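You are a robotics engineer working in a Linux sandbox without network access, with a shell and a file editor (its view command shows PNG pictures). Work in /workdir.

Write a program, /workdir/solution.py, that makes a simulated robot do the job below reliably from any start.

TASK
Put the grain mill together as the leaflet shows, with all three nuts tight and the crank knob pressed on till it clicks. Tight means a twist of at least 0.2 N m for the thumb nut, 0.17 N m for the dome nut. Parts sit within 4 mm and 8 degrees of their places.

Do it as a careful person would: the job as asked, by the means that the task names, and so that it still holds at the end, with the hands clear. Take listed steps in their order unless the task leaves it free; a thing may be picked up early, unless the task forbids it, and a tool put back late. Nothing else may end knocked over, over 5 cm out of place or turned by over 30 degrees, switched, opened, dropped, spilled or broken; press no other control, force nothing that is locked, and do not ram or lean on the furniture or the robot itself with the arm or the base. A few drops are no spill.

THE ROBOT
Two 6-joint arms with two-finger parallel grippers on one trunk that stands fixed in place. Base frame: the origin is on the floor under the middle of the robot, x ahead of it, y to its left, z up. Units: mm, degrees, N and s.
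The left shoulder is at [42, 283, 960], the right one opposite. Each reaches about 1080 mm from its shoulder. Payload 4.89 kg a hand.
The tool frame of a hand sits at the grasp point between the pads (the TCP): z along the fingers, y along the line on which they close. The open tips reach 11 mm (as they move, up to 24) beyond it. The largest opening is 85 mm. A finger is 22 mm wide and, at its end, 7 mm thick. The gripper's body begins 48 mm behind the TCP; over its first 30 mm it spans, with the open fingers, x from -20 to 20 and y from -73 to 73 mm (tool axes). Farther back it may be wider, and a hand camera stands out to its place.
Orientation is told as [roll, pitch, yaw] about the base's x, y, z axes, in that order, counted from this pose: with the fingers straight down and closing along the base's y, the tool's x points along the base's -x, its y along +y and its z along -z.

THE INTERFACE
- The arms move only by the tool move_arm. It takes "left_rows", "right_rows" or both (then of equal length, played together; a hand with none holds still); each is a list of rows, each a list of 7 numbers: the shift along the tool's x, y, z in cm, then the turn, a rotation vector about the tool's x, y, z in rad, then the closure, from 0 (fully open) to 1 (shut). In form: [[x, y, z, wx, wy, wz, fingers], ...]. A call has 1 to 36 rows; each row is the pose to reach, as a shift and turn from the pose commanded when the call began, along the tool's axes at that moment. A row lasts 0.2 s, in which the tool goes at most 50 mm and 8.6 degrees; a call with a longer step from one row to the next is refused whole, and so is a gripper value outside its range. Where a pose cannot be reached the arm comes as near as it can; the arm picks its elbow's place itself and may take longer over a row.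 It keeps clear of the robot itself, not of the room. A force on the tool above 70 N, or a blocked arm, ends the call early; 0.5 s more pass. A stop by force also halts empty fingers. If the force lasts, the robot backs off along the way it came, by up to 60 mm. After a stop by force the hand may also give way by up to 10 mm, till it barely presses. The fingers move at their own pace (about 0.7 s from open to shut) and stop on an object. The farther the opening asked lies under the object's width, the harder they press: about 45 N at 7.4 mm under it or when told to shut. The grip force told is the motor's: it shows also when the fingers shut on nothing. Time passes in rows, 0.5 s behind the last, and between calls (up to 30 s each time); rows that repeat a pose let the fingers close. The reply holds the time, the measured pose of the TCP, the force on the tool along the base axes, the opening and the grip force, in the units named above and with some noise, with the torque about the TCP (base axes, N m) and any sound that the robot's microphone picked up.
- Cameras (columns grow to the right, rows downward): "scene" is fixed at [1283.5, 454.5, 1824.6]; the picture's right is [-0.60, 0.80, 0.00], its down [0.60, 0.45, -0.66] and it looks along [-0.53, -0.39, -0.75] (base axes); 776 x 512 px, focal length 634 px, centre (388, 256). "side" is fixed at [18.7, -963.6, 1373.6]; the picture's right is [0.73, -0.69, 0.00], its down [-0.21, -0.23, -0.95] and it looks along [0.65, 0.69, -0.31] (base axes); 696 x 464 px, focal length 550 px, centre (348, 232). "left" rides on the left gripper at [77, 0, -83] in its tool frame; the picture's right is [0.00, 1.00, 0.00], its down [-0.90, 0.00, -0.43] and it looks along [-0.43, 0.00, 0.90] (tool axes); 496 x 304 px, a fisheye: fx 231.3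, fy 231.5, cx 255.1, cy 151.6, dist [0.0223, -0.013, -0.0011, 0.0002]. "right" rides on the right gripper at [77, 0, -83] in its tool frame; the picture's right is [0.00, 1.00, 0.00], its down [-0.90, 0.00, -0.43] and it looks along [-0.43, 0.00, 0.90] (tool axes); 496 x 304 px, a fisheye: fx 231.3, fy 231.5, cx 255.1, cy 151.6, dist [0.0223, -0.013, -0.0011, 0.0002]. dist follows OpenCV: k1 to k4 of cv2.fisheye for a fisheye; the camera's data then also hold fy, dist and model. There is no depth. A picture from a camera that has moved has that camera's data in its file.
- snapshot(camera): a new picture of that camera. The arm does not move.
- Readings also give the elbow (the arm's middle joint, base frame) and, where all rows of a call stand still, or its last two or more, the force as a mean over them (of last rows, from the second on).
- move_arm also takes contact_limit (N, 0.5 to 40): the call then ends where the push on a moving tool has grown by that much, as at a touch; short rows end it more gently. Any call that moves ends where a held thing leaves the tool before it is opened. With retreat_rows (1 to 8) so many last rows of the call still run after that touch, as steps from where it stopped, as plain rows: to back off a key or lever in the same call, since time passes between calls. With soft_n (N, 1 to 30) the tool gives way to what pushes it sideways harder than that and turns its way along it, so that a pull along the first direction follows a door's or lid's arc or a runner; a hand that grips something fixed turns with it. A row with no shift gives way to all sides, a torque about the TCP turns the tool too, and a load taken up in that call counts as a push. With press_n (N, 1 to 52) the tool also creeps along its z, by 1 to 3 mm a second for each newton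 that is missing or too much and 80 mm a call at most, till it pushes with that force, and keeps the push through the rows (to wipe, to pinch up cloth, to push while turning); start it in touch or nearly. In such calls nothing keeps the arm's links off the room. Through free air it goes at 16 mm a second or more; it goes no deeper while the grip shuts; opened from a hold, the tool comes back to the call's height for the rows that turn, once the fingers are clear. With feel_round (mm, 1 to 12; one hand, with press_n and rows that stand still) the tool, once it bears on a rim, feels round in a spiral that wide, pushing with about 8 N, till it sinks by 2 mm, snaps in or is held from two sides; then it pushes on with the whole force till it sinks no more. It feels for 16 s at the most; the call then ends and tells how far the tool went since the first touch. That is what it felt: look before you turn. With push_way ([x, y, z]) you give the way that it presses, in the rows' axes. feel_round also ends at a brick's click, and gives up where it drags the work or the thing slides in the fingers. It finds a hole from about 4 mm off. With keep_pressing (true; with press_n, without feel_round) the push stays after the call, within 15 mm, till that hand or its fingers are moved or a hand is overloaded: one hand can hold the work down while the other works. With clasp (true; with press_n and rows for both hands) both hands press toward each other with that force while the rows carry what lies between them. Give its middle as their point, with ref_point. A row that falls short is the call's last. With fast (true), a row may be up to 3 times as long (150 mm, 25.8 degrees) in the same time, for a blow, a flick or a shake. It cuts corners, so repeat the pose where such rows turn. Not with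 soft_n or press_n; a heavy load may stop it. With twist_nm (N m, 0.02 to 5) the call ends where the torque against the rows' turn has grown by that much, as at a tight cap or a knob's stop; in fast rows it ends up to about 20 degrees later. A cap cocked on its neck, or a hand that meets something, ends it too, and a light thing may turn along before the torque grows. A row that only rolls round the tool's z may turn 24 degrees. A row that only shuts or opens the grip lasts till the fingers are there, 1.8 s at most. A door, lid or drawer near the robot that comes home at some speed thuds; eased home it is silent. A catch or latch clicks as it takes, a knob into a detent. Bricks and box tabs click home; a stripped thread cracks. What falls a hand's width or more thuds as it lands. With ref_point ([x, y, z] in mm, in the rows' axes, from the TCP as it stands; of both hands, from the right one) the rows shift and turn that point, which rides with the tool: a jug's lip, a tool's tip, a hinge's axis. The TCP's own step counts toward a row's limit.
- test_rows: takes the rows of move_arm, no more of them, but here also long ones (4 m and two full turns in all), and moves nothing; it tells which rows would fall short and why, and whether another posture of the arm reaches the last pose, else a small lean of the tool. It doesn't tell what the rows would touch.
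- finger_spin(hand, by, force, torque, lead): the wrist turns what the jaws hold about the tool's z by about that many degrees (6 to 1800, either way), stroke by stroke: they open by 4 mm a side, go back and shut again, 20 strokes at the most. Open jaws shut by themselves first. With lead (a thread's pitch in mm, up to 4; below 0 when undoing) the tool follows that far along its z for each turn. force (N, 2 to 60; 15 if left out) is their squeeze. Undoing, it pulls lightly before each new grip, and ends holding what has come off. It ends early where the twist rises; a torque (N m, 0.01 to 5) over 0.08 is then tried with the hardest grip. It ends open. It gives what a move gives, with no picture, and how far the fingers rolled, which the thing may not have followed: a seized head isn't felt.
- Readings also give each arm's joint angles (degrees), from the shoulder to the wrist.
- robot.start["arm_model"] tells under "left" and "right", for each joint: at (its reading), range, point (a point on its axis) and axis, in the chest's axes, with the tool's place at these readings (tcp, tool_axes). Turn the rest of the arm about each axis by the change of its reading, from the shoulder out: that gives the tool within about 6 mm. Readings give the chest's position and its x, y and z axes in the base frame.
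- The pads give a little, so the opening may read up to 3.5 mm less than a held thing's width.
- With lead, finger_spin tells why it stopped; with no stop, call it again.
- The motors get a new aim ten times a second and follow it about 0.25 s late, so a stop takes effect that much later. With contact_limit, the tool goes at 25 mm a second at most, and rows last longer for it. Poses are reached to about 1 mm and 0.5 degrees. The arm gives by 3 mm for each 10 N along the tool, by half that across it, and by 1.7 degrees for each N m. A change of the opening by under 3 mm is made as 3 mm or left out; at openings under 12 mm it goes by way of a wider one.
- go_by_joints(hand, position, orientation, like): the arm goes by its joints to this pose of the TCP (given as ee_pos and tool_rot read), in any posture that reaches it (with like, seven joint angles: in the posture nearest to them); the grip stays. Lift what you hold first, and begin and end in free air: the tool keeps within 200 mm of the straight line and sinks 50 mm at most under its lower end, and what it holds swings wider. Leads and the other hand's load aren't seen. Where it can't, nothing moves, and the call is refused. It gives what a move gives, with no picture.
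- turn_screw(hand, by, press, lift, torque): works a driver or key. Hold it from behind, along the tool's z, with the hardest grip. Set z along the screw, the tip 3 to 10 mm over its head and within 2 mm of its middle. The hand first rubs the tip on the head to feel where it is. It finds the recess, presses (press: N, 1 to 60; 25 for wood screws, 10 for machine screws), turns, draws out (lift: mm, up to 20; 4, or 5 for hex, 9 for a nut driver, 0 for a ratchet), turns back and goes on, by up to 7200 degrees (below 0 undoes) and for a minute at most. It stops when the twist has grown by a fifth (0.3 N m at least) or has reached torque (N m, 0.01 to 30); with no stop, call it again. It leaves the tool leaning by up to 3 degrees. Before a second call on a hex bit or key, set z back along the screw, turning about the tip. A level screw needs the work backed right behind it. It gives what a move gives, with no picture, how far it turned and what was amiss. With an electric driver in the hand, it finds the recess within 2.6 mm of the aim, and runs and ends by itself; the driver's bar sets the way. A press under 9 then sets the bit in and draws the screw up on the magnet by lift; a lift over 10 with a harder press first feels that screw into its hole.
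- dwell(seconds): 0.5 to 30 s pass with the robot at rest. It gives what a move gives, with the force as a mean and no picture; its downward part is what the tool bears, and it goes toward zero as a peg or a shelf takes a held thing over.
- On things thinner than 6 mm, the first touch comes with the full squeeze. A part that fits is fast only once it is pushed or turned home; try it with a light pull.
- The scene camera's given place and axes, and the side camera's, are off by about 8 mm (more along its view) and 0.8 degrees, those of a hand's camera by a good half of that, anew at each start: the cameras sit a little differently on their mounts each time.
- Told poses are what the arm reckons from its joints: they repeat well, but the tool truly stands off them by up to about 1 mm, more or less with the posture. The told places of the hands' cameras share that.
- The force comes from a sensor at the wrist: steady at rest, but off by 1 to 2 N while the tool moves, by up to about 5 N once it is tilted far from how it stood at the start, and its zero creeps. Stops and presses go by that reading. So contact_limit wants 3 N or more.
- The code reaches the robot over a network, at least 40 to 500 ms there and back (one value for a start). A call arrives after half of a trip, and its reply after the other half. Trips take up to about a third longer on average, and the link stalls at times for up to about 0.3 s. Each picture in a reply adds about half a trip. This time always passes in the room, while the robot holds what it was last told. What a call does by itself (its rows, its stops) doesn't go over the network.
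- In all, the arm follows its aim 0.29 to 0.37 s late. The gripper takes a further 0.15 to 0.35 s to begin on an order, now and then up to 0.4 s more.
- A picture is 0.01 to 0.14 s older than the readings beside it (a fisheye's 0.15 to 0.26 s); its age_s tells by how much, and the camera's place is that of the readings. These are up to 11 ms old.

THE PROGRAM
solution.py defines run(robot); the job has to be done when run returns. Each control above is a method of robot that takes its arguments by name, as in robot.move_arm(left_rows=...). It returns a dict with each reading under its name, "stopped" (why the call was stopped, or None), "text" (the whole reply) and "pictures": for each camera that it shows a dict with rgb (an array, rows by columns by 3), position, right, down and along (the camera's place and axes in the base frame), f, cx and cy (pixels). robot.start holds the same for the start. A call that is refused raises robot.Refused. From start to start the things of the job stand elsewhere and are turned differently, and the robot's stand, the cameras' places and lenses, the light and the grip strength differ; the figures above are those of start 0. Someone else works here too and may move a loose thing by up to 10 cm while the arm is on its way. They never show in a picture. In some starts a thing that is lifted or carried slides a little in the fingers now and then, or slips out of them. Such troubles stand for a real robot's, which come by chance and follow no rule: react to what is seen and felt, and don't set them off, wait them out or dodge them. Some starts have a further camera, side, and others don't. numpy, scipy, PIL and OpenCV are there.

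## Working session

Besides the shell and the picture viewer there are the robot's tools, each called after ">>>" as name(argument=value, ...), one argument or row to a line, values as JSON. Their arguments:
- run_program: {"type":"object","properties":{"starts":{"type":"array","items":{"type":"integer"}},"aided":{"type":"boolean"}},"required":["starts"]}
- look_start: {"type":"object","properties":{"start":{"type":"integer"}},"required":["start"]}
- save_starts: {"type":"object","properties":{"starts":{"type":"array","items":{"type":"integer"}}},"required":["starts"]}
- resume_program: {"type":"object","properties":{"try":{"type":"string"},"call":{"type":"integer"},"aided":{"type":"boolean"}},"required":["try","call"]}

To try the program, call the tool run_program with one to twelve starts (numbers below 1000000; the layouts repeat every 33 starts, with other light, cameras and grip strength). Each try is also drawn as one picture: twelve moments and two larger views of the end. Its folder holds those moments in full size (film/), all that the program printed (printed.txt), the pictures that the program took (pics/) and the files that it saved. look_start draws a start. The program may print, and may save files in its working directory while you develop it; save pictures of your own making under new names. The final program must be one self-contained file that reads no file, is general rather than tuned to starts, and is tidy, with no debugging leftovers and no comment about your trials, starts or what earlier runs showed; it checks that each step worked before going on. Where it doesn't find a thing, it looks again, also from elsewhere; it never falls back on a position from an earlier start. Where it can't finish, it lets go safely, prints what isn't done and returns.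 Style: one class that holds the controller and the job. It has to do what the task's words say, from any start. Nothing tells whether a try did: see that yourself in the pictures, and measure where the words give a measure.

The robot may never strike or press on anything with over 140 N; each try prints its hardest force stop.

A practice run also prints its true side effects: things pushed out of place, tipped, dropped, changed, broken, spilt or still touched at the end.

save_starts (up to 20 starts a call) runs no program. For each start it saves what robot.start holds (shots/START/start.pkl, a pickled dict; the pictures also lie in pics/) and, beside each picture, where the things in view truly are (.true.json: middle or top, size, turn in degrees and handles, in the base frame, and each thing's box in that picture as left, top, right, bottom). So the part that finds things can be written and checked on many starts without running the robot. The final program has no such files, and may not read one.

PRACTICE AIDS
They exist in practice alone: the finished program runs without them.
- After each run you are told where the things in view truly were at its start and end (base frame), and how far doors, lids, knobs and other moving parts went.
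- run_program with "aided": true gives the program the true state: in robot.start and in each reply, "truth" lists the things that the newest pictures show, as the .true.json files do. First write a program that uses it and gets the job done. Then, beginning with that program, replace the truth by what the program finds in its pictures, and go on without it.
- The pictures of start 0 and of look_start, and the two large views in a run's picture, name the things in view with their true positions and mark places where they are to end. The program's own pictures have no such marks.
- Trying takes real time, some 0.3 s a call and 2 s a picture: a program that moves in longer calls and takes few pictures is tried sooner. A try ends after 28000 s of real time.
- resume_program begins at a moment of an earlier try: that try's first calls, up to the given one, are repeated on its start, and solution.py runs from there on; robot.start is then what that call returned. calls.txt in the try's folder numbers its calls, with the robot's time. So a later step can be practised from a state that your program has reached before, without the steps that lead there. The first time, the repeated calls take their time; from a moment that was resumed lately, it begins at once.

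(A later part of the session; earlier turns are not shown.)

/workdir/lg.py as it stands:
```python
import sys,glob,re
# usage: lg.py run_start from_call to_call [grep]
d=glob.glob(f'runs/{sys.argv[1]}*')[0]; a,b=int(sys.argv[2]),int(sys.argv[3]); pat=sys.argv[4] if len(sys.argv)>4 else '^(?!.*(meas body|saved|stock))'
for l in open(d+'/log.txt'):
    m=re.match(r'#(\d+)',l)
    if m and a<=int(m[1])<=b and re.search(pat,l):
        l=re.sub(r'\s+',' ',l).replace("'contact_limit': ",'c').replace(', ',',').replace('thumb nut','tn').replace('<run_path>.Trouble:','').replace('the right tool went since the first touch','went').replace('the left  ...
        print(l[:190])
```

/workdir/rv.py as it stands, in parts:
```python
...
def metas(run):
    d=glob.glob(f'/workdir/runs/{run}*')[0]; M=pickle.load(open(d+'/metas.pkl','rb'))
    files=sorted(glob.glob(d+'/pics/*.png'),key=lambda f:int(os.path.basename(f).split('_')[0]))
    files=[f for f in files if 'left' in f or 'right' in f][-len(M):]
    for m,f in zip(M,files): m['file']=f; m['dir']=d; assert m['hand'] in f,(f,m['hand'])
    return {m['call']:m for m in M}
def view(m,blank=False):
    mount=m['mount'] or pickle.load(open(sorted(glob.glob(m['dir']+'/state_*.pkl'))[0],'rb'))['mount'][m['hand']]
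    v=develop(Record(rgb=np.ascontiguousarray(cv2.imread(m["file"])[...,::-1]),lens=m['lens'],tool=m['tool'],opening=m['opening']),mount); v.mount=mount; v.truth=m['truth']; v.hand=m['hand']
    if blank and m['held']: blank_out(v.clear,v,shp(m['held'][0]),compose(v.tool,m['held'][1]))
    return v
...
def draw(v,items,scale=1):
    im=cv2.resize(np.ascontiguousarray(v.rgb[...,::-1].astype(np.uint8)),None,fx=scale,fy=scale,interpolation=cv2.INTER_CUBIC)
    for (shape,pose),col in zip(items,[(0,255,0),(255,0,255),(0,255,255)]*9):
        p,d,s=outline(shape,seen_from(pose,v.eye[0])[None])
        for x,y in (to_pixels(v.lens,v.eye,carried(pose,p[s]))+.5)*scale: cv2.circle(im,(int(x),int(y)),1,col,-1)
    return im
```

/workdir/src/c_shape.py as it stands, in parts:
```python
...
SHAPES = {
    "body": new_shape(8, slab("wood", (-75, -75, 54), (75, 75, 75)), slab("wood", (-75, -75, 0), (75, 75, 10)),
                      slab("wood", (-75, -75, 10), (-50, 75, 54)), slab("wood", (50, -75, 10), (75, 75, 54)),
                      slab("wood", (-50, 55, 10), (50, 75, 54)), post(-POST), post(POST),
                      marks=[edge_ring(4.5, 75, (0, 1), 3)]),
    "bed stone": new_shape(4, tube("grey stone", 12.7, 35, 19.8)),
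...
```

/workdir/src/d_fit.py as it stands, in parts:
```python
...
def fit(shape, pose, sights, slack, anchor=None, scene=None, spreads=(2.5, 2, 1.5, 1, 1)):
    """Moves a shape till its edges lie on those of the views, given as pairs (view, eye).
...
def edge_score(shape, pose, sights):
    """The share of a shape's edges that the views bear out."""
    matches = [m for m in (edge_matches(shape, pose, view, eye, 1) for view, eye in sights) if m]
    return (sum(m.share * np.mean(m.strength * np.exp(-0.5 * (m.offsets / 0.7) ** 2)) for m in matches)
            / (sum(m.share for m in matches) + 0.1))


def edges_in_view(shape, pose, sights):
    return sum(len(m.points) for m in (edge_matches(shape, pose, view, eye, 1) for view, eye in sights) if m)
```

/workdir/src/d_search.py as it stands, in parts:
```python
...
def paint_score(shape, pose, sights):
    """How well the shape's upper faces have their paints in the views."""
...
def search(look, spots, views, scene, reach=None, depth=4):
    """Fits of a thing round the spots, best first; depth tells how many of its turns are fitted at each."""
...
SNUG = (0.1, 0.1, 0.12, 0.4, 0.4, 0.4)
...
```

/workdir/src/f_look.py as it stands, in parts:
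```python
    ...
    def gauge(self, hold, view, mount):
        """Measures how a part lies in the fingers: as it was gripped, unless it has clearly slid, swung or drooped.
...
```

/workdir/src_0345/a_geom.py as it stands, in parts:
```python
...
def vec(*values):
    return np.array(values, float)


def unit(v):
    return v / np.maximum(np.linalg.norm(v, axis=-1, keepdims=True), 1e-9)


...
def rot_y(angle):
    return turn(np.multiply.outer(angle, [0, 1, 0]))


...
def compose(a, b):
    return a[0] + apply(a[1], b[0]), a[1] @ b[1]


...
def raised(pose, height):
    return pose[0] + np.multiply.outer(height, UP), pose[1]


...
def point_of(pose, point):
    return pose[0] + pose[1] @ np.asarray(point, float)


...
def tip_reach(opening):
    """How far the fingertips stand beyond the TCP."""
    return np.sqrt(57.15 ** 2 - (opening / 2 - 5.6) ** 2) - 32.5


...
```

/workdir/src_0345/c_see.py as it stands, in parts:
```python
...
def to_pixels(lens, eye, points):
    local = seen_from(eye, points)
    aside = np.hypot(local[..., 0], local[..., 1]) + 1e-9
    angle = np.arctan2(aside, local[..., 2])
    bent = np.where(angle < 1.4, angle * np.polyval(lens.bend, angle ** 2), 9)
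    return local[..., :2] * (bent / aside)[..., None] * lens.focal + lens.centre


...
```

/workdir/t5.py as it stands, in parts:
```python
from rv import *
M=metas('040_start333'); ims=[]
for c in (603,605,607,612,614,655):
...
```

```bash
cd /workdir && cat src/b_parts.py && grep -n "knob" src/c_shape.py src/d_search.py
```

```text
# ---------------------------------------------------------------- the parts
# A part's frame has its origin under its middle, z up as it sits in the mill.

def side_grips(width, floors, leans, rim=-9, walls=(0,), shift=0.0, along=(0,), yaws=(0,), cost=0):
    """Grips across a part, or on its wall, with the pads' lowest corner at one of the floors.

    What stands round the seat reaches up to rim, so from a lower grip the part has to drop home.
    A shift toward the hand keeps the pads off the ground where the part lies on its side."""
    grips = []
    for (rank, floor), lean, wall, x, yaw in product(enumerate(floors), leans, walls, along, yaws):
        matrix = rot_z(yaw) @ rot_y(lean) @ DOWN
        focus = rot_z(yaw) @ vec(shift * np.sign(lean), wall, floor + 11 * (abs(matrix[2, 0]) + abs(matrix[2, 2])))
        grips.append(Record(pose=(focus + rot_z(yaws[0])[:, 0] * x - matrix[:, 2] * (tip_reach(width) - 11), matrix), width=width,
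                            drop=max(rim + 1.5 - floor, 0), cost=cost + abs(lean) / 15 + 2 * rank + shift / 2))
    return grips


def lying_grips(width, length):
    """More grips on a round part that lies on its side or stands on its head: on its two ends, or across it from its foot."""
    matrices = [np.column_stack([(0, side, 0), (0, 0, side), (1, 0, 0)]) for side in (1.0, -1.0)]
    ends = [Record(pose=(vec(width / 4 - tip_reach(length), 0, length / 2), matrix), width=length, drop=0, cost=3)
            for matrix in matrices]
    return (ends + side_grips(width, [max(length - 27, length / 2 - 15)], (110, 125, -110, -125), shift=width / 5, cost=-5)
            + side_grips(width, [length - 31.5], (135, -135, 150, -150), -99, shift=16 - width / 2, cost=-9))


def round_kind(radius, height, width, grips, hollow=0, play=14, reversible=False, spare_grips=()):
    size = min(radius / 2, 6)
    rings = [circle(radius - size, z, int(radius / size * 3)) for z in (size, height - size)]
    balls = np.column_stack([np.vstack(rings), np.full(2 * len(rings[0]), size * 1.2)])
    spins = np.arange(0.0, 360, 15)
    return Record(width=width, play=play, grips=grips, spins=spins, fits=spins, misfits=0, balls=balls, height=height,
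                  spare_grips=[*lying_grips(width, height), *spare_grips] if radius < 20 else [],
                  solids=[box((0, 0, 0), (0, 0, height), radius, hollow)], round=True, reversible=reversible)


def box(low, high, radius=0, hollow=0):
    low, high = vec(*low), vec(*high)
    return Record(centre=(low + high) / 2, half=(high - low) / 2, radius=radius, hollow=hollow)


def boxy_kind(solids, width, grips, spins, play=14, fits=None, spare_grips=()):
    balls = []
    for solid in solids:
        axes = [np.linspace(-half, half, int(half / 10) + 2) if half else [0] for half in solid.half]
        points = np.stack(np.meshgrid(*axes), -1).reshape(-1, 3)
        balls += [(*(solid.centre + point), solid.radius + 1) for point in points]
    fits = vec(*fits or spins)
    return Record(width=width, play=play, grips=grips, spins=vec(*spins), fits=fits, misfits=25 * (fits % 90 > 0),
                  balls=np.array(balls), spare_grips=spare_grips, solids=solids, round=False, reversible=False,
                  height=max(solid.centre[2] + solid.half[2] for solid in solids))


def part_blocks(kind, pose):
    blocks = []
    for solid in kind.solids:
        centre, axis = carried(pose, solid.centre[None])[0], pose[1][:, 2]
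        top = centre[2] + abs(pose[1][2]) @ solid.half + solid.radius * np.linalg.norm(axis[:2])
        along = pose[1][:, solid.half[:2].argmax()] if solid.half[:2].any() else axis
        yaw = np.degrees(np.arctan2(along[1], along[0]))
        half = abs(rot_z(-yaw) @ pose[1])[:2] @ solid.half
        if solid.radius and abs(axis[2]) < 0.5:
            blocks.append(block(centre, top, half + vec(abs(axis[2]), 1) * solid.radius, yaw))
        else:
            blocks.append(block(centre, top, half, yaw, solid.radius, solid.hollow))
    return blocks


POST = 62.0
POST_GRIP = 172.0
PIN = 90.0
SQUARE = (0, 90, 180, 270)
LEANS = (0, -15, 15, -25, 30, 45, 60)
STEEP = (45, -45, 60, 35, 75, 90)
KINDS = {
    "body": boxy_kind([box((-72, -72, 0), (72, 72, 75), 3)] + [box((x, 0, 75), (x, 0, 197), 4) for x in (-POST, POST)],
                      8, [], [0]),
    "bed stone": round_kind(35, 20, 70, side_grips(70, [4, 9], LEANS), play=15),
    "spring": round_kind(12, 20, 23, side_grips(23, [10], LEANS, 20) + side_grips(23, [6], STEEP, 20, shift=5.5),
                         reversible=True),
    "runner stone": round_kind(35, 22, 70, side_grips(70, [4, 9], LEANS), play=15),
    "spindle": boxy_kind([box((0, 0, -15), (0, 0, 177), 5.5)], 10, side_grips(10, [128], (0, -30, 30, -45, 45, 60))
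                         + [grip for lean, shift in ((90, 5.5), (75, 8), (60, 9.5)) for sign in (-1, 1)
                            for grip in side_grips(10, [78, 96, 60, 112], [sign * lean], shift=shift, cost=32 - lean / 2.5)],
                         SQUARE, play=24, fits=range(0, 360, 15)),
    "feed cone": round_kind(15, 22, 30, side_grips(30, [2], (-20, -25, -30, 30, 45, 60)) + side_grips(30, [1], STEEP, shift=3)),
    "casing": round_kind(50, 50, 10, side_grips(10, [41], (-45, -30, 30, 45, 60), 42, (-45, 45)), 40, play=14),
    "hopper": round_kind(54, 57, 5, side_grips(5, [44.5], (-45, -30, -20, 20, 30, 45), walls=(-53, 53)), 50, play=12),
    "bridge": boxy_kind([box((-62, 0, 0), (62, 0, 10), 13)], 26,
                        side_grips(26, [1.5], (0, -15, 15), along=(-31, 31), yaws=(0, 180))
                        + side_grips(26, [-2, 1], (-45, -30, 30, 45), along=(-15, 0, 15), yaws=(0, 180)), (0, 180)),
    "thumb nut": round_kind(13, 15, 25.5, side_grips(25.5, [3, 0], LEANS) + side_grips(25.5, [0], STEEP, shift=4.5)),
    "bushing": round_kind(12, 19, 23, side_grips(23, [9], LEANS, 9) + side_grips(23, [4.5], STEEP, 9, shift=5.5)),
    "collar": round_kind(10, 20, 19.5, side_grips(19.5, [4, 9], LEANS) + side_grips(19.5, [2], STEEP, shift=7),
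                         reversible=True),
    "crank": boxy_kind([box((0, 0, 0), (PIN, 0, 8), 11), box((PIN, 0, 8), (PIN, 0, 30), 4)], 22,
                       side_grips(22, [-1.5, 1], (0, -15, 15, -30, 30, -45, 45), along=(30, 45), yaws=(0, 180))
                       + side_grips(22, [0], (0, -30, 30), along=(23, 62), yaws=(0, 180), cost=4), (0,), fits=SQUARE,
                       spare_grips=side_grips(8, [11], (0, -25, 25), along=(PIN,), yaws=SQUARE)),
    "dome nut": round_kind(12, 21, 23.5, side_grips(23.5, [3, 0], LEANS) + side_grips(23.5, [-1], STEEP, shift=5.5)),
    "knob": round_kind(15, 47, 30, side_grips(30, [23], LEANS) + side_grips(30, [20], STEEP, shift=3),
                       spare_grips=side_grips(21, [-2], (90, -90), shift=7, cost=-3)),
    "tray": boxy_kind([box((-48, -46.5, 0), (48, 76.5, 4)), box((-56, -56.5, 0), (56, -46.5, 46)),
                       *[box((x, -44, 0), (x, 74, 40), 2.5) for x in (-45.5, 45.5)],
                       *[box((-45.5, y, 0), (45.5, y, 40), 2.5) for y in (-44, 74)], box((0, -69, 0), (0, -60, 31), 8)], 5,
                      side_grips(5, [11], (0, -15, 15, -30, 30), walls=(-45.6, 45.6), along=(-12,), yaws=(90, -90)),
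                      (0,), play=20),
}
PART_KINDS = {name: name for name in KINDS if name != "thumb nut"}
PART_KINDS.update({"first thumb nut": "thumb nut", "second thumb nut": "thumb nut"})

# What else stands there: its place from the small board's middle, and the room that it takes up.
FIXTURES = {
    "small board": Record(place=vec(0, 0, 0), solids=[
        box((-88, -103, 0), (88, 103, 8), 12), box((-25, -38, 0), (-25, -38, 20), 4),
        box((-43, 27, 0), (-39, 102, 18), 3), box((32, 27, 0), (36, 102, 18), 3)]),
    "long board": Record(place=vec(10, 570, 0), solids=[
        box((-88, -218, 0), (88, 218, 8), 12), box((45, -70, 0), (75, -40, 38))]),
    "scale": Record(place=vec(140, 5, 0), solids=[
        box((13, -69, 0), (200, 69, 21), 15), box((24, -53, 0), (24, -53, 30), 12),
        box((6, 415, 0), (260, 900, 48)), box((35, 260, 0), (260, 900, 150))]),
    "sponge": Record(place=vec(180, 185, 0), solids=[box((-48, -33, 0), (48, 33, 34))]),
    "leaflet": Record(place=vec(12, -121, 0), solids=[
        box((back - 4, -432, 0), (200, 5, 1.54 * back + 16)) for back in range(0, 170, 10)]),
}


def step(name, on, seat, gates, mouth=None, around=40, keyed=False, rise=None, slop=(3.2, 3.2, 3.2)):
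    """A step of the leaflet: the part goes to a seat on another, through narrow places at these heights over it.

    It comes in from rise over the seat, which is measured by what shows around its mouth.
    A keyed part has a square at its last narrow place. Slop tells how far from its seat the part may be seen."""
    return Record(name=name, on=on, seat=placed(*seat), gates=vec(*gates), around=around, keyed=keyed, slop=slop,
                  mouth=vec(*mouth or (0, 0, KINDS[on].height)), rise=rise or max(gates) + 8)


ON_THREAD = (3.2, 3.2, 6.4)
STEPS = {each.name: each for each in [
    step("bed stone", "body", (0, 0, 75), (8,), (0, 0, 75), 110),
    step("spring", "bed stone", (0, 0, 0), (20,)),
    step("runner stone", "body", (0, 0, 95), (8,), (0, 0, 75), 110),
    step("spindle", "runner stone", (0, 0, -37), (59, 22, 17), keyed=True, rise=100, slop=(6, 6, 5)),
    step("feed cone", "spindle", (0, 0, 59), (118, 104, 96)),
    step("casing", "body", (0, 0, 75), (42,), (0, 0, 75), 110, rise=170),
    step("hopper", "casing", (0, 0, 43), (18, 7), around=55, rise=127),
    step("bridge", "body", (0, 0, 175), (60, 22, 6), around=75),
    step("first thumb nut", "body", (POST, 0, 192.5), (4.5,), (POST, 0, 197), slop=ON_THREAD),
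    step("second thumb nut", "body", (-POST, 0, 192.5), (4.5,), (-POST, 0, 197), slop=ON_THREAD),
    step("bushing", "spindle", (0, 0, 118), (59, 45, 37, 9)),
    step("collar", "spindle", (0, 0, 137), (40, 26, 18)),
    step("crank", "spindle", (0, 0, 157), (20, 6), keyed=True),
    step("dome nut", "spindle", (0, 0, 171.3), (5.7,), slop=ON_THREAD),
    step("knob", "crank", (PIN, 0, 10), (20,), (PIN, 0, 30), slop=(9, 9, 4.5)),
    step("tray", "body", (0, -84, 11.4), (0,), (0, -75, 40), 90),
]}

# A nut's pitch, its height when down, the twist that it needs and the one that it gets, a shift that its thread
# does not give way to, and the opening and height at which fingertips bear on its top.
THUMB_THREAD = Record(pitch=1.25, home=185, tight=0.2, twist=0.25, shake=2.5, opening=11, bearing=15)
THREADS = {"first thumb nut": THUMB_THREAD, "second thumb nut": THUMB_THREAD,
           "dome nut": Record(pitch=1.0, home=223, tight=0.17, twist=0.22, shake=4, opening=0, bearing=21)}
TRAY_HOME = -27.0
src/c_shape.py:192:    "knob": new_shape(2.5, turned("wood", (4, 0), (10.5, 0), (10.5, 24), (14, 28), (15, 34), (14.5, 40), (11, 47), (0, 47),
src/d_search.py:280:    "knob": new_look("knob", TUMBLED, leanings((0, 1), (85, 12))),
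src/d_search.py:295:LONG_PARTS = ("bridge", "crank", "knob")
```

```bash
cd /workdir && export OMP_NUM_THREADS=1 && cat > t6.py <<'E'
from rv import *
ims=[]
for run,cs in (('036_start158',(519,521)),('036_start163',(496,498)),('040_start333',(612,614,653)),('037_start189',(527,)),('036_start164',(612,))):
  M=metas(run)
  for c in cs:
    m=M[c]; v=view(m); shape=SHAPES['knob']; g=m['held'][1]; sights=[(v,v.mount)]; down=-v.tool[1][2]
    pads, sag = vec(0, 0, tip_reach(30) - 11), unit(down * [1, 0, 1])
    fits=[]; edges=edges_in_view(shape,g,sights)+1
    for slide,swing in product((0,2,4,6,8.5,11,14),(0,-7,7,-14,14,-22,22,-30,30,-38,38)):
        start = compose((pads + slide * sag, rot_y(swing)), raised(g, -pads[2]))
        pose = fit(shape, start, sights, SNUG)
        fits.append((edge_score(shape,pose,sights),slide,swing,min(1.15 * edges_in_view(shape, pose, sights) / edges, 1),pose,paint_score(shape,pose,sights)))
    b=sorted(fits,key=lambda f:-f[0]*f[3])
    print(run,c,f'base {fits[0][0]:.2f} {fits[0][5]:.2f} edges {edges}',[(round(f[0],2),f[1],f[2],round(f[3],2),round(f[5],2)) for f in b[:4]])
    it=[(shape,compose(v.tool,g)),(shape,compose(v.tool,b[0][4]))]
    p=point_of(it[0][1],shape.centre); x,y=to_pixels(v.lens,v.eye,p[None])[0]*3
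    a,bb=draw(v,[],3),draw(v,it,3); x=int(np.clip(x,200,1280)); y=int(np.clip(y,200,710)); ims.append(np.vstack([i[y-170:y+170,x-110:x+110] for i in (a,bb)]))
cv2.imwrite('v_f.png',np.hstack(ims))
E
python3 t6.py | sed 's/np.float64//g'
```

```text
036_start158 519 base 0.27 0.53 edges 75 [((0.46), 2, 22, 1, 0.0), ((0.42), 2, 14, 1, (0.04)), ((0.37), 4, 7, 1, (0.53)), ((0.37), 2, 30, 1, (0.02))]
036_start158 521 base 0.27 0.70 edges 69 [((0.38), 2, 14, 1, (0.12)), ((0.37), 2, 7, 1, (0.59)), ((0.34), 2, 22, 1, 0.0), ((0.31), 0, 14, 1, (0.1))]
036_start163 496 base 0.16 0.00 edges 61 [((0.34), 6, 7, 1, (0.62)), ((0.33), 4, 7, 1, (0.63)), ((0.32), 4, 14, 1, (0.73)), ((0.31), 4, 0, 1, 0.0)]
036_start163 498 base 0.26 0.00 edges 61 [((0.38), 4, 14, 1, (0.71)), ((0.32), 2, -7, 1, 0.0), ((0.32), 2, 14, 1, (0.72)), ((0.31), 4, 22, 1, (0.62))]
040_start333 612 base 0.15 0.68 edges 51 [((0.31), 11, 14, 1, 0.0), ((0.29), 6, 22, 1, (0.68)), ((0.29), 6, 30, 1, (0.74)), ((0.29), 14, 14, 1, 0.0)]
040_start333 614 base 0.16 0.69 edges 49 [((0.29), 6, 30, 1, (0.73)), ((0.29), 4, 30, 1, (0.73)), ((0.28), 6, 38, 1, (0.56)), ((0.28), 6, 22, 1, (0.65))]
040_start333 653 base 0.25 0.82 edges 27 [((0.37), 0, 14, 1, (0.84)), ((0.37), 2, 22, 1, 0.0), ((0.36), 0, 22, 1, (0.7)), ((0.34), 4, 22, 1, 0.0)]
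037_start189 527 base 0.35 0.35 edges 51 [((0.35), 0, 0, 1, (0.35)), ((0.29), 6, -7, 1, (0.52)), ((0.29), 0, -30, 1, 0.0), ((0.28), 2, 0, 1, (0.42))]
036_start164 612 base 0.27 0.77 edges 43 [((0.27), 0, 0, 1, (0.77)), ((0.24), 8.5, -14, 1, (0.45)), ((0.23), 11, -14, 1, 0.0), ((0.23), 0, 7, 0.96, (0.77))]
```

View /workdir/v_f.png

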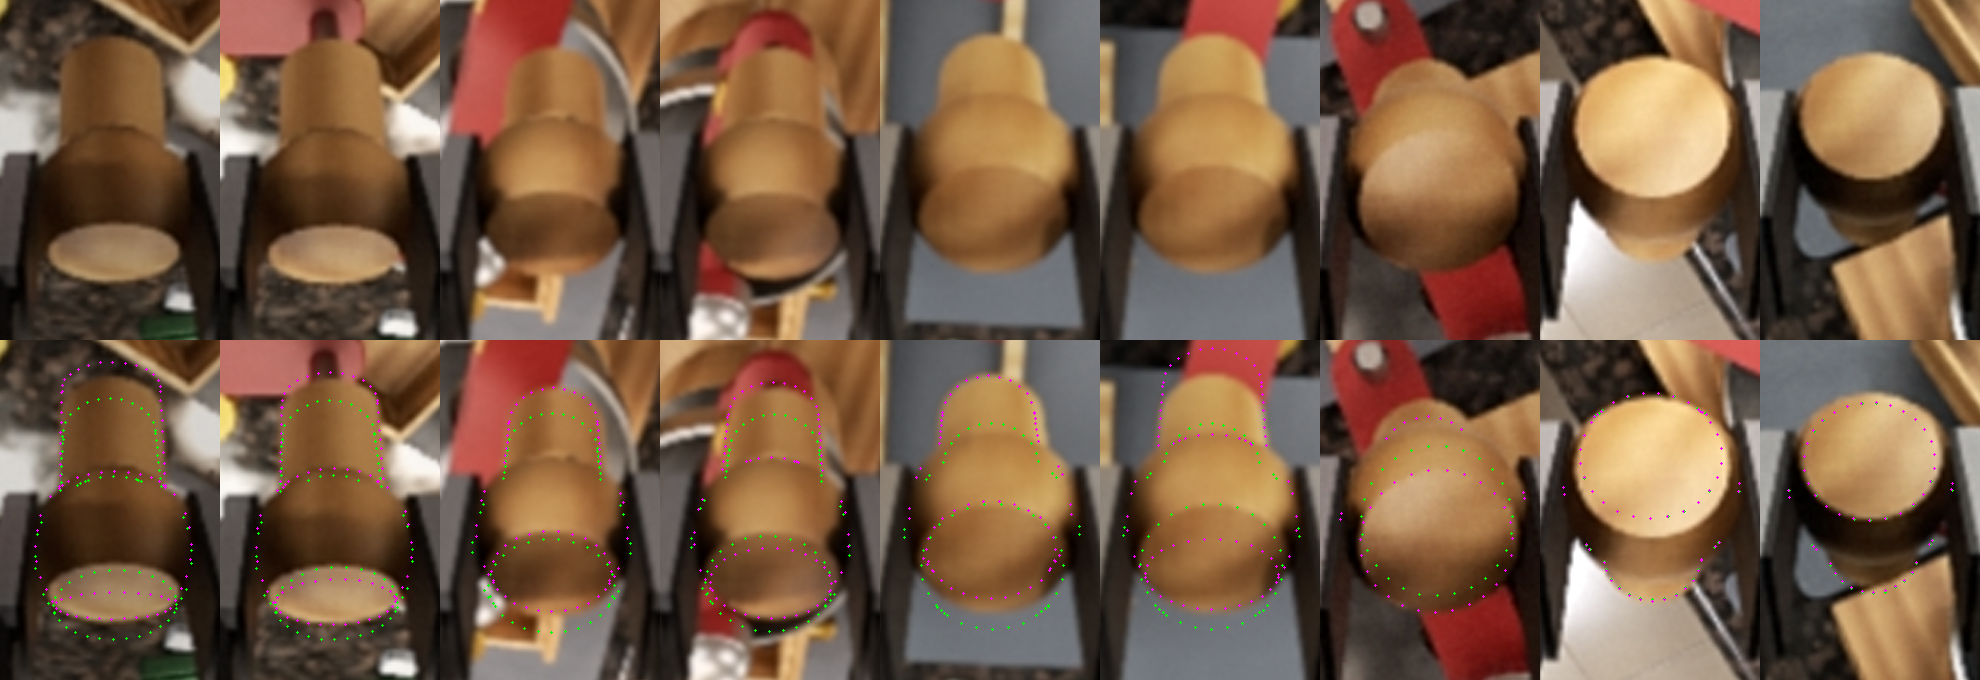

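```bash
cd /workdir && python3 lg.py 036_start158 512 548 | cut -c1-210; echo; python3 lg.py 036_start163 490 512 | cut -c1-210; echo; python3 lg.py 040_start333 608 630 | cut -c1-210
```

```text
#512 t1454 confirm knob True 2 0.35 
#514 t1461 plan plan_step right -1.5 cost 1.0 play 14 tilt 25 drop 0 
#515 t1465 r {c8} [261.4,-2.6,57.5] F [-0.4,-0.8,0.7] Mz 0.06 op 44.4 0.0 q 0 
#519 t1475 gauge [0.2,0.0,0.2] [0.5,-1.3,-0.1] 0.27 
#519 t1475 spin crank -144.7 err [-0.4,0.5,-0.0] tilt 0/0 yaw 126/126 
#519 t1475 meas crank focus 1 0.50 [-0.2,-0.3,0.0] [0.0,0.0,-0.0] err [-0.1,0.5,-0.0] tilt 0/0 yaw 126/126 
#521 t1479 gauge [0.2,-0.0,0.2] [0.8,-1.3,-0.2] 0.22 
#521 t1479 spin crank -144.3 err [-0.9,0.4,-0.0] tilt 0/0 yaw 126/126 
#521 t1479 meas crank focus 2 0.56 [-0.4,-0.5,-0.0] [-0.0,0.0,-0.0] err [-0.2,0.3,-0.0] tilt 0/0 yaw 126/126 
#522 t1482 r {c5} [-73.7,-52.0,247.2] F [-1.3,0.2,1.3] Mz 0.03 op 30.1 28.8 q -7 STOP 7 (right) 
#523 t1486 r {'press_n': 3.5} [-72.8,-52.6,246.6] F [-1.0,0.4,1.7] Mz 0.02 op 30.1 28.8 q -7 
#524 t1492 r {'press_n': 3.5} [-72.6,-51.5,245.9] F [0.6,-2.2,4.2] Mz 0.0 op 30.1 28.8 q -7 
#525 t1499 r {'press_n': 3.5} [-73.0,-52.2,236.5] F [-0.8,0.3,0.6] Mz 0.01 op 30.1 28.4 q -7 
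#526 t1500 r {c5} [-73.5,-52.3,235.8] F [-0.6,0.1,0.9] Mz 0.03 op 30.1 28.6 q -7 STOP 3 (right) 
#527 t1503 r {'press_n': 7.0} [-73.9,-52.1,235.5] F [-1.7,1.4,7.5] Mz 0.03 op 30.1 28.9 q -7 
#532 t1512 meas knob 2 0.30 [-5.7,0.4,-3.5] [-2.8,7.9,-0.0] 
#537 t1526 meas knob 4 0.32 [-6.3,0.2,-2.6] [-0.7,5.2,-0.0] 
#537 t1526 meas knob 4 0.21 [-2.4,-0.1,7.0] [-0.5,0.4,-0.0] 
#537 t1526 meas knob 4 0.22 [-1.5,0.2,10.7] [-0.6,-0.9,-0.0] 
#537 t1526 meas knob 4 0.23 [-3.2,0.3,17.3] [-0.7,0.9,-0.0] 
#537 t1526 meas knob 4 0.24 [0.4,1.7,21.5] [2.2,-4.1,-0.0] 
#537 t1526 !!!! CLEAR  the knob is not in its seat 
#539 t1536 plan plan_step left -0.3 cost 0.0 play 14 tilt 5 drop 0 
#540 t1539 l {c8} [-71.9,-55.3,270.8] F [0.1,-0.1,1.0] Mz 0.0 op 44.4 0.0 q 49 
#544 t1546 gauge [0.0,-0.0,0.1] [0.1,-0.7,0.0] 0.34 
#544 t1546 spin crank -140.2 err [0.6,-1.8,0.0] tilt 0/1 yaw 130/130 
#544 t1546 meas crank focus 1 0.51 [1.5,-0.2,0.0] [0.0,0.0,-0.0] err [-0.2,-0.5,0.0] tilt 0/1 yaw 130/130 
#546 t1550 gauge [-0.0,0.1,0.1] [-0.8,-0.9,0.0] 0.36 
#546 t1550 spin crank -140.1 err [0.5,-2.1,0.0] tilt 0/1 yaw 130/130 
#546 t1550 meas crank focus 2 0.60 [1.5,-0.8,0.0] [-0.0,0.0,-0.0] err [0.1,-0.5,0.0] tilt 0/1 yaw 130/130 
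#548 t1558 l {c5} [-71.0,-58.2,222.9] F [0.6,-0.1,2.3] Mz 0.01 op 29.7 27.9 q 47 STOP 20 (left) 

#491 t1317 plan plan_step right -0.4 cost 0.0 play 14 tilt 9 drop 0 
#492 t1321 r {c8} [263.7,48.8,56.7] F [-0.3,-1.1,0.3] Mz 0.0 op 43.5 0.1 q -73 
#496 t1328 gauge [0.2,0.0,0.2] [-1.2,-1.1,-0.0] 0.16 
#496 t1328 spin crank -3.3 err [-2.0,1.5,0.0] tilt 0/1 yaw -99/-96 
#496 t1328 meas crank focus 1 0.41 [0.5,3.3,0.0] [0.0,0.0,0.0] err [1.2,0.5,-0.0] tilt 0/1 yaw -99/-96 
#498 t1332 gauge [0.2,0.2,0.2] [-0.1,-1.3,0.0] 0.23 
#498 t1332 spin crank -3.3 err [-1.9,1.6,0.0] tilt 0/1 yaw -99/-96 
#498 t1332 meas crank focus 2 0.39 [0.6,3.3,0.0] [0.0,0.0,0.0] err [1.2,0.4,-0.0] tilt 0/1 yaw -99/-96 
#500 t1336 r {c5} [91.2,-2.0,247.2] F [-0.1,-0.8,-0.7] Mz -0.01 op 29.5 28.8 q -75 STOP 7 (right) 
#501 t1340 r {'press_n': 3.2} [90.3,-2.2,246.8] F [-0.3,-0.8,3.4] Mz -0.02 op 29.5 28.5 q -75 
#502 t1345 r {'press_n': 3.2} [91.4,-1.8,246.9] F [-0.5,-3.2,3.8] Mz -0.03 op 29.5 28.4 q -75 
#503 t1352 r {'press_n': 3.2} [91.5,-1.8,225.2] F [-0.3,-2.3,3.3] Mz -0.01 op 29.2 29.2 q -75 
#504 t1353 r {c5} [91.5,-2.2,225.3] F [-0.2,-1.8,0.9] Mz -0.02 op 29.2 29.0 q -75 STOP 4 (right) 
#509 t1361 meas knob 2 0.37 [-2.3,-3.6,-2.2] [-1.8,0.3,0.0] 

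#608 t1737 r {c8} [260.5,8.7,61.0] F [0.3,0.7,0.3] Mz 0.0 op 43.7 0.1 q 86 
#612 t1745 gauge [-0.0,-0.0,-0.0] [-0.4,-0.1,-0.1] 0.15 
#612 t1745 spin crank -7.3 err [-2.9,1.3,0.0] tilt 0/0 yaw -97/-97 
#612 t1745 meas crank focus 1 0.48 [-0.5,1.7,0.0] [0.0,0.0,0.0] err [-1.1,1.5,0.0] tilt 0/0 yaw -97/-97 
#614 t1749 gauge [-0.0,0.0,-0.0] [-0.3,0.0,-0.1] 0.14 
#614 t1749 spin crank -7.4 err [-2.9,1.5,0.0] tilt 0/0 yaw -98/-97 
#614 t1749 meas crank focus 2 0.47 [-0.3,1.8,0.0] [0.0,0.0,0.0] err [-1.1,1.5,0.0] tilt 0/0 yaw -98/-97 
#615 t1752 r {c5} [90.2,-10.0,248.8] F [0.5,-0.6,1.0] Mz 0.0 op 29.1 40.4 q 102 STOP 5 (right) 
#616 t1756 r {'press_n': 4.3} [90.3,-10.0,248.6] F [-0.2,-2.6,4.9] Mz 0.01 op 29.1 39.7 q 102 
#617 t1761 r {'press_n': 4.3} [90.9,-9.1,248.3] F [0.3,-1.8,4.1] Mz -0.01 op 29.1 40.0 q 102 
#618 t1768 r {'press_n': 4.3} [90.6,-9.4,249.1] F [0.1,-2.6,4.9] Mz -0.01 op 29.1 39.8 q 102 
#619 t1776 r {'press_n': 4.3} [90.7,-9.5,226.3] F [0.0,-2.8,5.0] Mz -0.03 op 29.1 39.6 q 102 
#620 t1778 r {c5} [89.8,-9.6,226.0] F [0.5,0.9,2.1] Mz -0.01 op 29.1 39.8 q 102 STOP 5 (right) 
#622 t1783 r {} [127.7,-11.8,310.7] F [0.4,-0.1,0.8] Mz 0.01 op 38.1 0.1 q 106 heard: thud,thud 
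#625 t1788 meas knob 2 0.18 [-3.3,-1.1,1.3] [1.7,4.8,0.0] 
#629 t1798 meas knob 4 0.14 [-3.0,0.9,1.2] [3.7,4.1,0.0] 
#629 t1798 meas knob 4 0.15 [-1.9,0.9,4.4] [1.2,3.6,-0.0] 
#629 t1798 meas knob 4 0.14 [-1.5,1.3,9.4] [1.8,2.7,-0.0] 
#629 t1798 meas knob 4 0.13 [-3.1,0.5,12.9] [2.3,4.5,0.0] 
#629 t1798 meas knob 4 0.14 [-2.9,-0.5,20.3] [-0.4,2.9,0.0] 
#629 t1798 !!!! CLEAR  the knob is not in its seat 
```

```bash
cd /workdir && export OMP_NUM_THREADS=1 && cat > t7.py <<'E'
from rv import *
import sys
out=[]
runs=sorted(os.path.basename(d) for d in glob.glob('runs/03[3-7]*')+glob.glob('runs/040*'))[int(sys.argv[1])::2]
for run in runs:
  try: M=metas(run)
  except Exception as e: continue
  first=None
  for c,m in M.items():
    if not (m['held'] and m['held'][0]=='knob'): first=None; continue
    v=view(m); shape=SHAPES['knob']; g=first=first or m['held'][1]; sights=[(v,v.mount)]; down=-v.tool[1][2]
    pads, sag = vec(0, 0, tip_reach(30) - 11), unit(down * [1, 0, 1])
    fits=[]; edges=edges_in_view(shape,g,sights)+1
    for slide,swing in product((0,2,4,6,8.5,11,14),(0,-7,7,-14,14,-22,22,-30,30)):
        start = compose((pads + slide * sag, rot_y(swing)), raised(g, -pads[2]))
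        pose = fit(shape, start, sights, SNUG)
        fits.append((edge_score(shape,pose,sights),slide,swing,min(1.15 * edges_in_view(shape, pose, sights) / edges, 1),pose,paint_score(shape,pose,sights)))
    sc=lambda f:f[0]*f[3]*(1-(f[1]+abs(f[2]))/150)*(0.7+0.3*min(f[5]/.4,1))
    b=max(fits,key=sc)
    print(run,c,f'base {sc(fits[0]):.2f} p{fits[0][5]:.2f} best {sc(b):.2f} ratio {sc(b)/sc(fits[0]):.2f}',b[1],b[2],f'p{b[5]:.2f}','foot',np.round(b[4][0]-g[0],1),flush=True)
E
(python3 t7.py 0 > o0.txt &  python3 t7.py 1 > o1.txt; wait); cat o0.txt o1.txt | wc -l; cat o0.txt o1.txt | sort | grep -v "ratio 1.00"; grep -n "def paint_score" -A22 src/d_fit.py src/d_search.py
```

```text
95
033_start76 485 base 0.35 p0.77 best 0.44 ratio 1.27 4 0 p0.80 foot [-3.4  0.1  2.2]
033_start76 487 base 0.33 p0.54 best 0.43 ratio 1.27 4 0 p0.80 foot [-3.4  0.1  2.1]
034_start107 624 base 0.21 p0.00 best 0.27 ratio 1.27 0 7 p0.61 foot [1.7 0.6 3.5]
034_start107 626 base 0.29 p0.00 best 0.31 ratio 1.08 0 7 p0.63 foot [1.6 0.2 3.4]
034_start113 607 base 0.31 p0.00 best 0.39 ratio 1.29 0 7 p0.63 foot [ 4.3  0.1 -0.1]
034_start113 609 base 0.31 p0.00 best 0.37 ratio 1.18 0 7 p0.68 foot [ 4.1  0.1 -0.1]
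034_start117 561 base 0.30 p0.00 best 0.39 ratio 1.29 0 7 p0.51 foot [1.7 0.  3.6]
034_start117 563 base 0.33 p0.00 best 0.36 ratio 1.10 0 7 p0.49 foot [ 1.7 -0.1  3.6]
034_start122 524 base 0.27 p0.00 best 0.30 ratio 1.10 0 7 p0.60 foot [1.7 0.1 3.7]
034_start122 528 base 0.30 p0.00 best 0.37 ratio 1.23 0 7 p0.62 foot [1.7 0.3 3.5]
036_start110 542 base 0.26 p0.00 best 0.33 ratio 1.29 0 7 p0.44 foot [1.7 0.  3.5]
036_start110 544 base 0.21 p0.00 best 0.25 ratio 1.18 2 7 p0.62 foot [ 1.  -0.4  5.3]
036_start110 546 base 0.28 p0.00 best 0.29 ratio 1.03 0 7 p0.49 foot [ 1.8 -0.1  3.5]
036_start121 599 base 0.24 p0.00 best 0.33 ratio 1.37 0 7 p0.74 foot [ 4.2 -0.3 -0.2]
036_start121 601 base 0.25 p0.00 best 0.31 ratio 1.27 0 7 p0.74 foot [ 4.2 -0.1 -0.2]
036_start133 512 base 0.16 p0.00 best 0.36 ratio 2.29 8.5 0 p0.45 foot [-8.2  0.1  2.1]
036_start133 514 base 0.16 p0.00 best 0.32 ratio 1.95 0 7 p0.51 foot [ 1.7 -0.   4.3]
036_start133 516 base 0.20 p0.00 best 0.32 ratio 1.58 2 7 p0.61 foot [-0.2  0.2  4.3]
036_start149 512 base 0.26 p0.00 best 0.32 ratio 1.21 0 14 p0.71 foot [ 8.1  0.1 -1.1]
036_start151 509 base 0.29 p0.00 best 0.31 ratio 1.05 0 7 p0.47 foot [ 4.1 -0.1  0. ]
036_start158 519 base 0.27 p0.53 best 0.34 ratio 1.30 4 7 p0.53 foot [5.2 0.1 2.3]
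036_start158 521 base 0.22 p0.69 best 0.29 ratio 1.34 4 7 p0.61 foot [5.1 0.1 2.4]
036_start158 544 base 0.24 p0.00 best 0.30 ratio 1.26 2 7 p0.65 foot [4.3 0.2 1.7]
036_start158 546 base 0.25 p0.00 best 0.31 ratio 1.22 2 7 p0.66 foot [4.3 0.  1.8]
036_start160 509 base 0.30 p0.00 best 0.35 ratio 1.15 0 7 p0.58 foot [ 1.6 -0.4  3.4]
036_start163 496 base 0.11 p0.00 best 0.31 ratio 2.71 6 7 p0.62 foot [4.3 0.2 5.7]
036_start163 498 base 0.16 p0.00 best 0.34 ratio 2.13 4 14 p0.71 foot [8. 0. 3.]
036_start163 520 base 0.26 p0.00 best 0.37 ratio 1.44 0 7 p0.54 foot [ 4.   0.1 -0.2]
036_start163 522 base 0.26 p0.00 best 0.33 ratio 1.30 0 7 p0.70 foot [ 4.1 -0.2 -0.2]
036_start164 614 base 0.22 p0.76 best 0.34 ratio 1.51 2 0 p0.80 foot [-0.4 -0.1  2.3]
037_start160 526 base 0.29 p0.00 best 0.33 ratio 1.14 0 7 p0.55 foot [1.6 0.1 3.4]
037_start160 528 base 0.26 p0.00 best 0.31 ratio 1.22 0 7 p0.56 foot [ 1.6 -0.1  3.5]
037_start160 530 base 0.28 p0.00 best 0.31 ratio 1.11 0 7 p0.56 foot [ 1.6 -0.1  3.4]
037_start169 489 base 0.20 p0.00 best 0.30 ratio 1.51 2 7 p0.40 foot [-0.2  0.2  4.2]
037_start169 491 base 0.21 p0.00 best 0.32 ratio 1.51 0 7 p0.50 foot [ 1.7 -0.4  4. ]
037_start169 493 base 0.23 p0.00 best 0.31 ratio 1.34 2 0 p0.00 foot [-2.   0.   0.2]
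037_start172 523 base 0.30 p0.00 best 0.39 ratio 1.27 0 7 p0.53 foot [ 4.2  0.1 -0.2]
037_start172 525 base 0.30 p0.00 best 0.36 ratio 1.18 0 7 p0.61 foot [ 4.2  0.1 -0.2]
037_start174 513 base 0.28 p0.00 best 0.30 ratio 1.10 0 7 p0.62 foot [ 4.2  0.2 -0.4]
037_start177 523 base 0.24 p0.00 best 0.33 ratio 1.38 0 7 p0.74 foot [ 4.2 -0.1 -0.5]
037_start177 525 base 0.24 p0.00 best 0.32 ratio 1.32 0 7 p0.74 foot [ 4.2 -0.1 -0.5]
037_start185 507 base 0.30 p0.75 best 0.35 ratio 1.18 2 0 p0.73 foot [-1.6  0.2  1.1]
037_start185 509 base 0.31 p0.73 best 0.37 ratio 1.20 2 0 p0.74 foot [-1.6  0.1  1.2]
037_start189 529 base 0.29 p0.38 best 0.35 ratio 1.19 6 0 p0.80 foot [-5.  -0.1  3.3]
040_start330 573 base 0.31 p0.04 best 0.39 ratio 1.29 2 0 p0.32 foot [ 1.6 -0.1  1.5]
040_start330 575 base 0.33 p0.07 best 0.42 ratio 1.26 2 0 p0.31 foot [ 1.6 -0.1  1.5]
040_start333 612 base 0.15 p0.68 best 0.24 ratio 1.64 6 22 p0.68 foot [12.6  0.1  6.5]
040_start333 614 base 0.14 p0.69 best 0.23 ratio 1.58 6 22 p0.65 foot [12.5  0.1  6.5]
040_start333 653 base 0.25 p0.82 best 0.34 ratio 1.37 0 14 p0.84 foot [ 7.8 -0.   3.1]
040_start333 655 base 0.18 p0.79 best 0.36 ratio 1.94 0 14 p0.72 foot [ 7.8 -0.   3. ]
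040_start333 657 base 0.19 p0.78 best 0.33 ratio 1.69 0 22 p0.62 foot [12.1 -0.3  4. ]
040_start338 593 base 0.27 p0.00 best 0.33 ratio 1.24 0 7 p0.57 foot [1.7 0.3 3.8]
040_start338 595 base 0.32 p0.00 best 0.34 ratio 1.05 0 14 p0.60 foot [ 3.6 -0.2  6.8]
040_start351 618 base 0.31 p0.58 best 0.35 ratio 1.13 2 0 p0.69 foot [0.2 0.1 1.7]
040_start355 578 base 0.32 p0.06 best 0.34 ratio 1.06 2 0 p0.28 foot [1.6 0.3 1.4]
040_start355 580 base 0.33 p0.04 best 0.33 ratio 1.01 2 0 p0.19 foot [1.6 0.4 1.4]
040_start359 569 base 0.24 p0.00 best 0.30 ratio 1.27 2 7 p0.69 foot [ 4.2 -0.2  1.6]
040_start359 571 base 0.20 p0.00 best 0.27 ratio 1.35 2 7 p0.63 foot [4.  0.3 1.7]
src/d_search.py:69:def paint_score(shape, pose, sights):
src/d_search.py-70-    """How well the shape's upper faces have their paints in the views."""
src/d_search.py-71-    total = count = 0
src/d_search.py-72-    for view, eye in sights:
src/d_search.py-73-        lit = lit_skin(shape, pose[1][None], seen_from(pose, eye[0])[None])[0]
src/d_search.py-74-        for paint in set(shape.paints[lit]):
src/d_search.py-75-            pixels = to_pixels(view.lens, eye, carried(pose, shape.skin[lit & (shape.paints == paint), 0]))[None]
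src/d_search.py-76-            clear = sample(view.clear, pixels, cv2.INTER_NEAREST) > 0
src/d_search.py-77-            total += PAINT_TABLES[paint][sample(view.colours, pixels, cv2.INTER_NEAREST)[clear]].sum()
src/d_search.py-78-            count += clear.sum()
src/d_search.py-79-    return total / (count + 1)
src/d_search.py-80-
src/d_search.py-81-
src/d_search.py-82-def match_score(shape, pose, sights):
src/d_search.py-83-    return edge_score(shape, pose, sights) * (0.3 + 0.7 * paint_score(shape, pose, sights))
src/d_search.py-84-
src/d_search.py-85-
src/d_search.py-86-def best_sights(views, spot, size, blocks, count=4):
src/d_search.py-87-    """The nearest views in which the spot's surroundings show."""
src/d_search.py-88-    ring = spot + np.vstack([circle(size / 2, 0, 8), [0, 0, 0]])
src/d_search.py-89-    rated = []
src/d_search.py-90-    for view in views:
src/d_search.py-91-        shown = sample(view.clear, to_pixels(view.lens, view.eye, ring)[None], cv2.INTER_NEAREST).mean()
```

```bash
cd /workdir && cat > t8.py <<'E'
import glob,re,collections,numpy as np
S=collections.defaultdict(list)
for f in sorted(glob.glob('runs/03[3-7]*/log.txt')+glob.glob('runs/040*/log.txt')):
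    name=None
    for l in open(f):
        m=re.search(r'== \d+ (\w+) ?(.*?) ?cpu',l)
        if m: name=m.group(2).replace(' True','').replace(' False','').replace('first ','').replace('second ','') or m.group(1)
        m=re.search(r'gauge( SLID)? \[.*?\] \[.*?\] ([\d.]+)',l)
        if m: S[name].append((float(m.group(2)),f[5:-8]+l.split()[0]))
for n,v in S.items():
    v.sort(); print(n,len(v),np.percentile([a for a,_ in v],[5,25,50]).round(2),[(a,b.replace('start','')) for a,b in v if a<0.21][:9])
E
python3 t8.py
```

```text
bed stone 97 [0.41 0.47 0.53] []
spring 94 [0.28 0.39 0.44] [(0.11, '040_340#80'), (0.19, '033_76#75')]
runner stone 92 [0.34 0.39 0.43] []
spindle 94 [0.37 0.41 0.45] []
feed cone 88 [0.44 0.51 0.53] []
casing 123 [0.32 0.39 0.45] []
hopper 124 [0.31 0.37 0.41] [(0.13, '034_110#187')]
mount_bridge 108 [0.34 0.42 0.49] []
thumb nut 172 [0.4  0.47 0.51] []
bushing 85 [0.33 0.44 0.49] []
collar 85 [0.37 0.45 0.5 ] []
crank 81 [0.44 0.5  0.54] []
mount_dome_nut 78 [0.28 0.37 0.42] [(0.19, '034_117#488')]
mount_knob 97 [0.25 0.34 0.39] [(0.14, '040_333#614'), (0.15, '040_333#612'), (0.16, '036_163#496')]
mount_tray 94 [0.36 0.41 0.44] []
```

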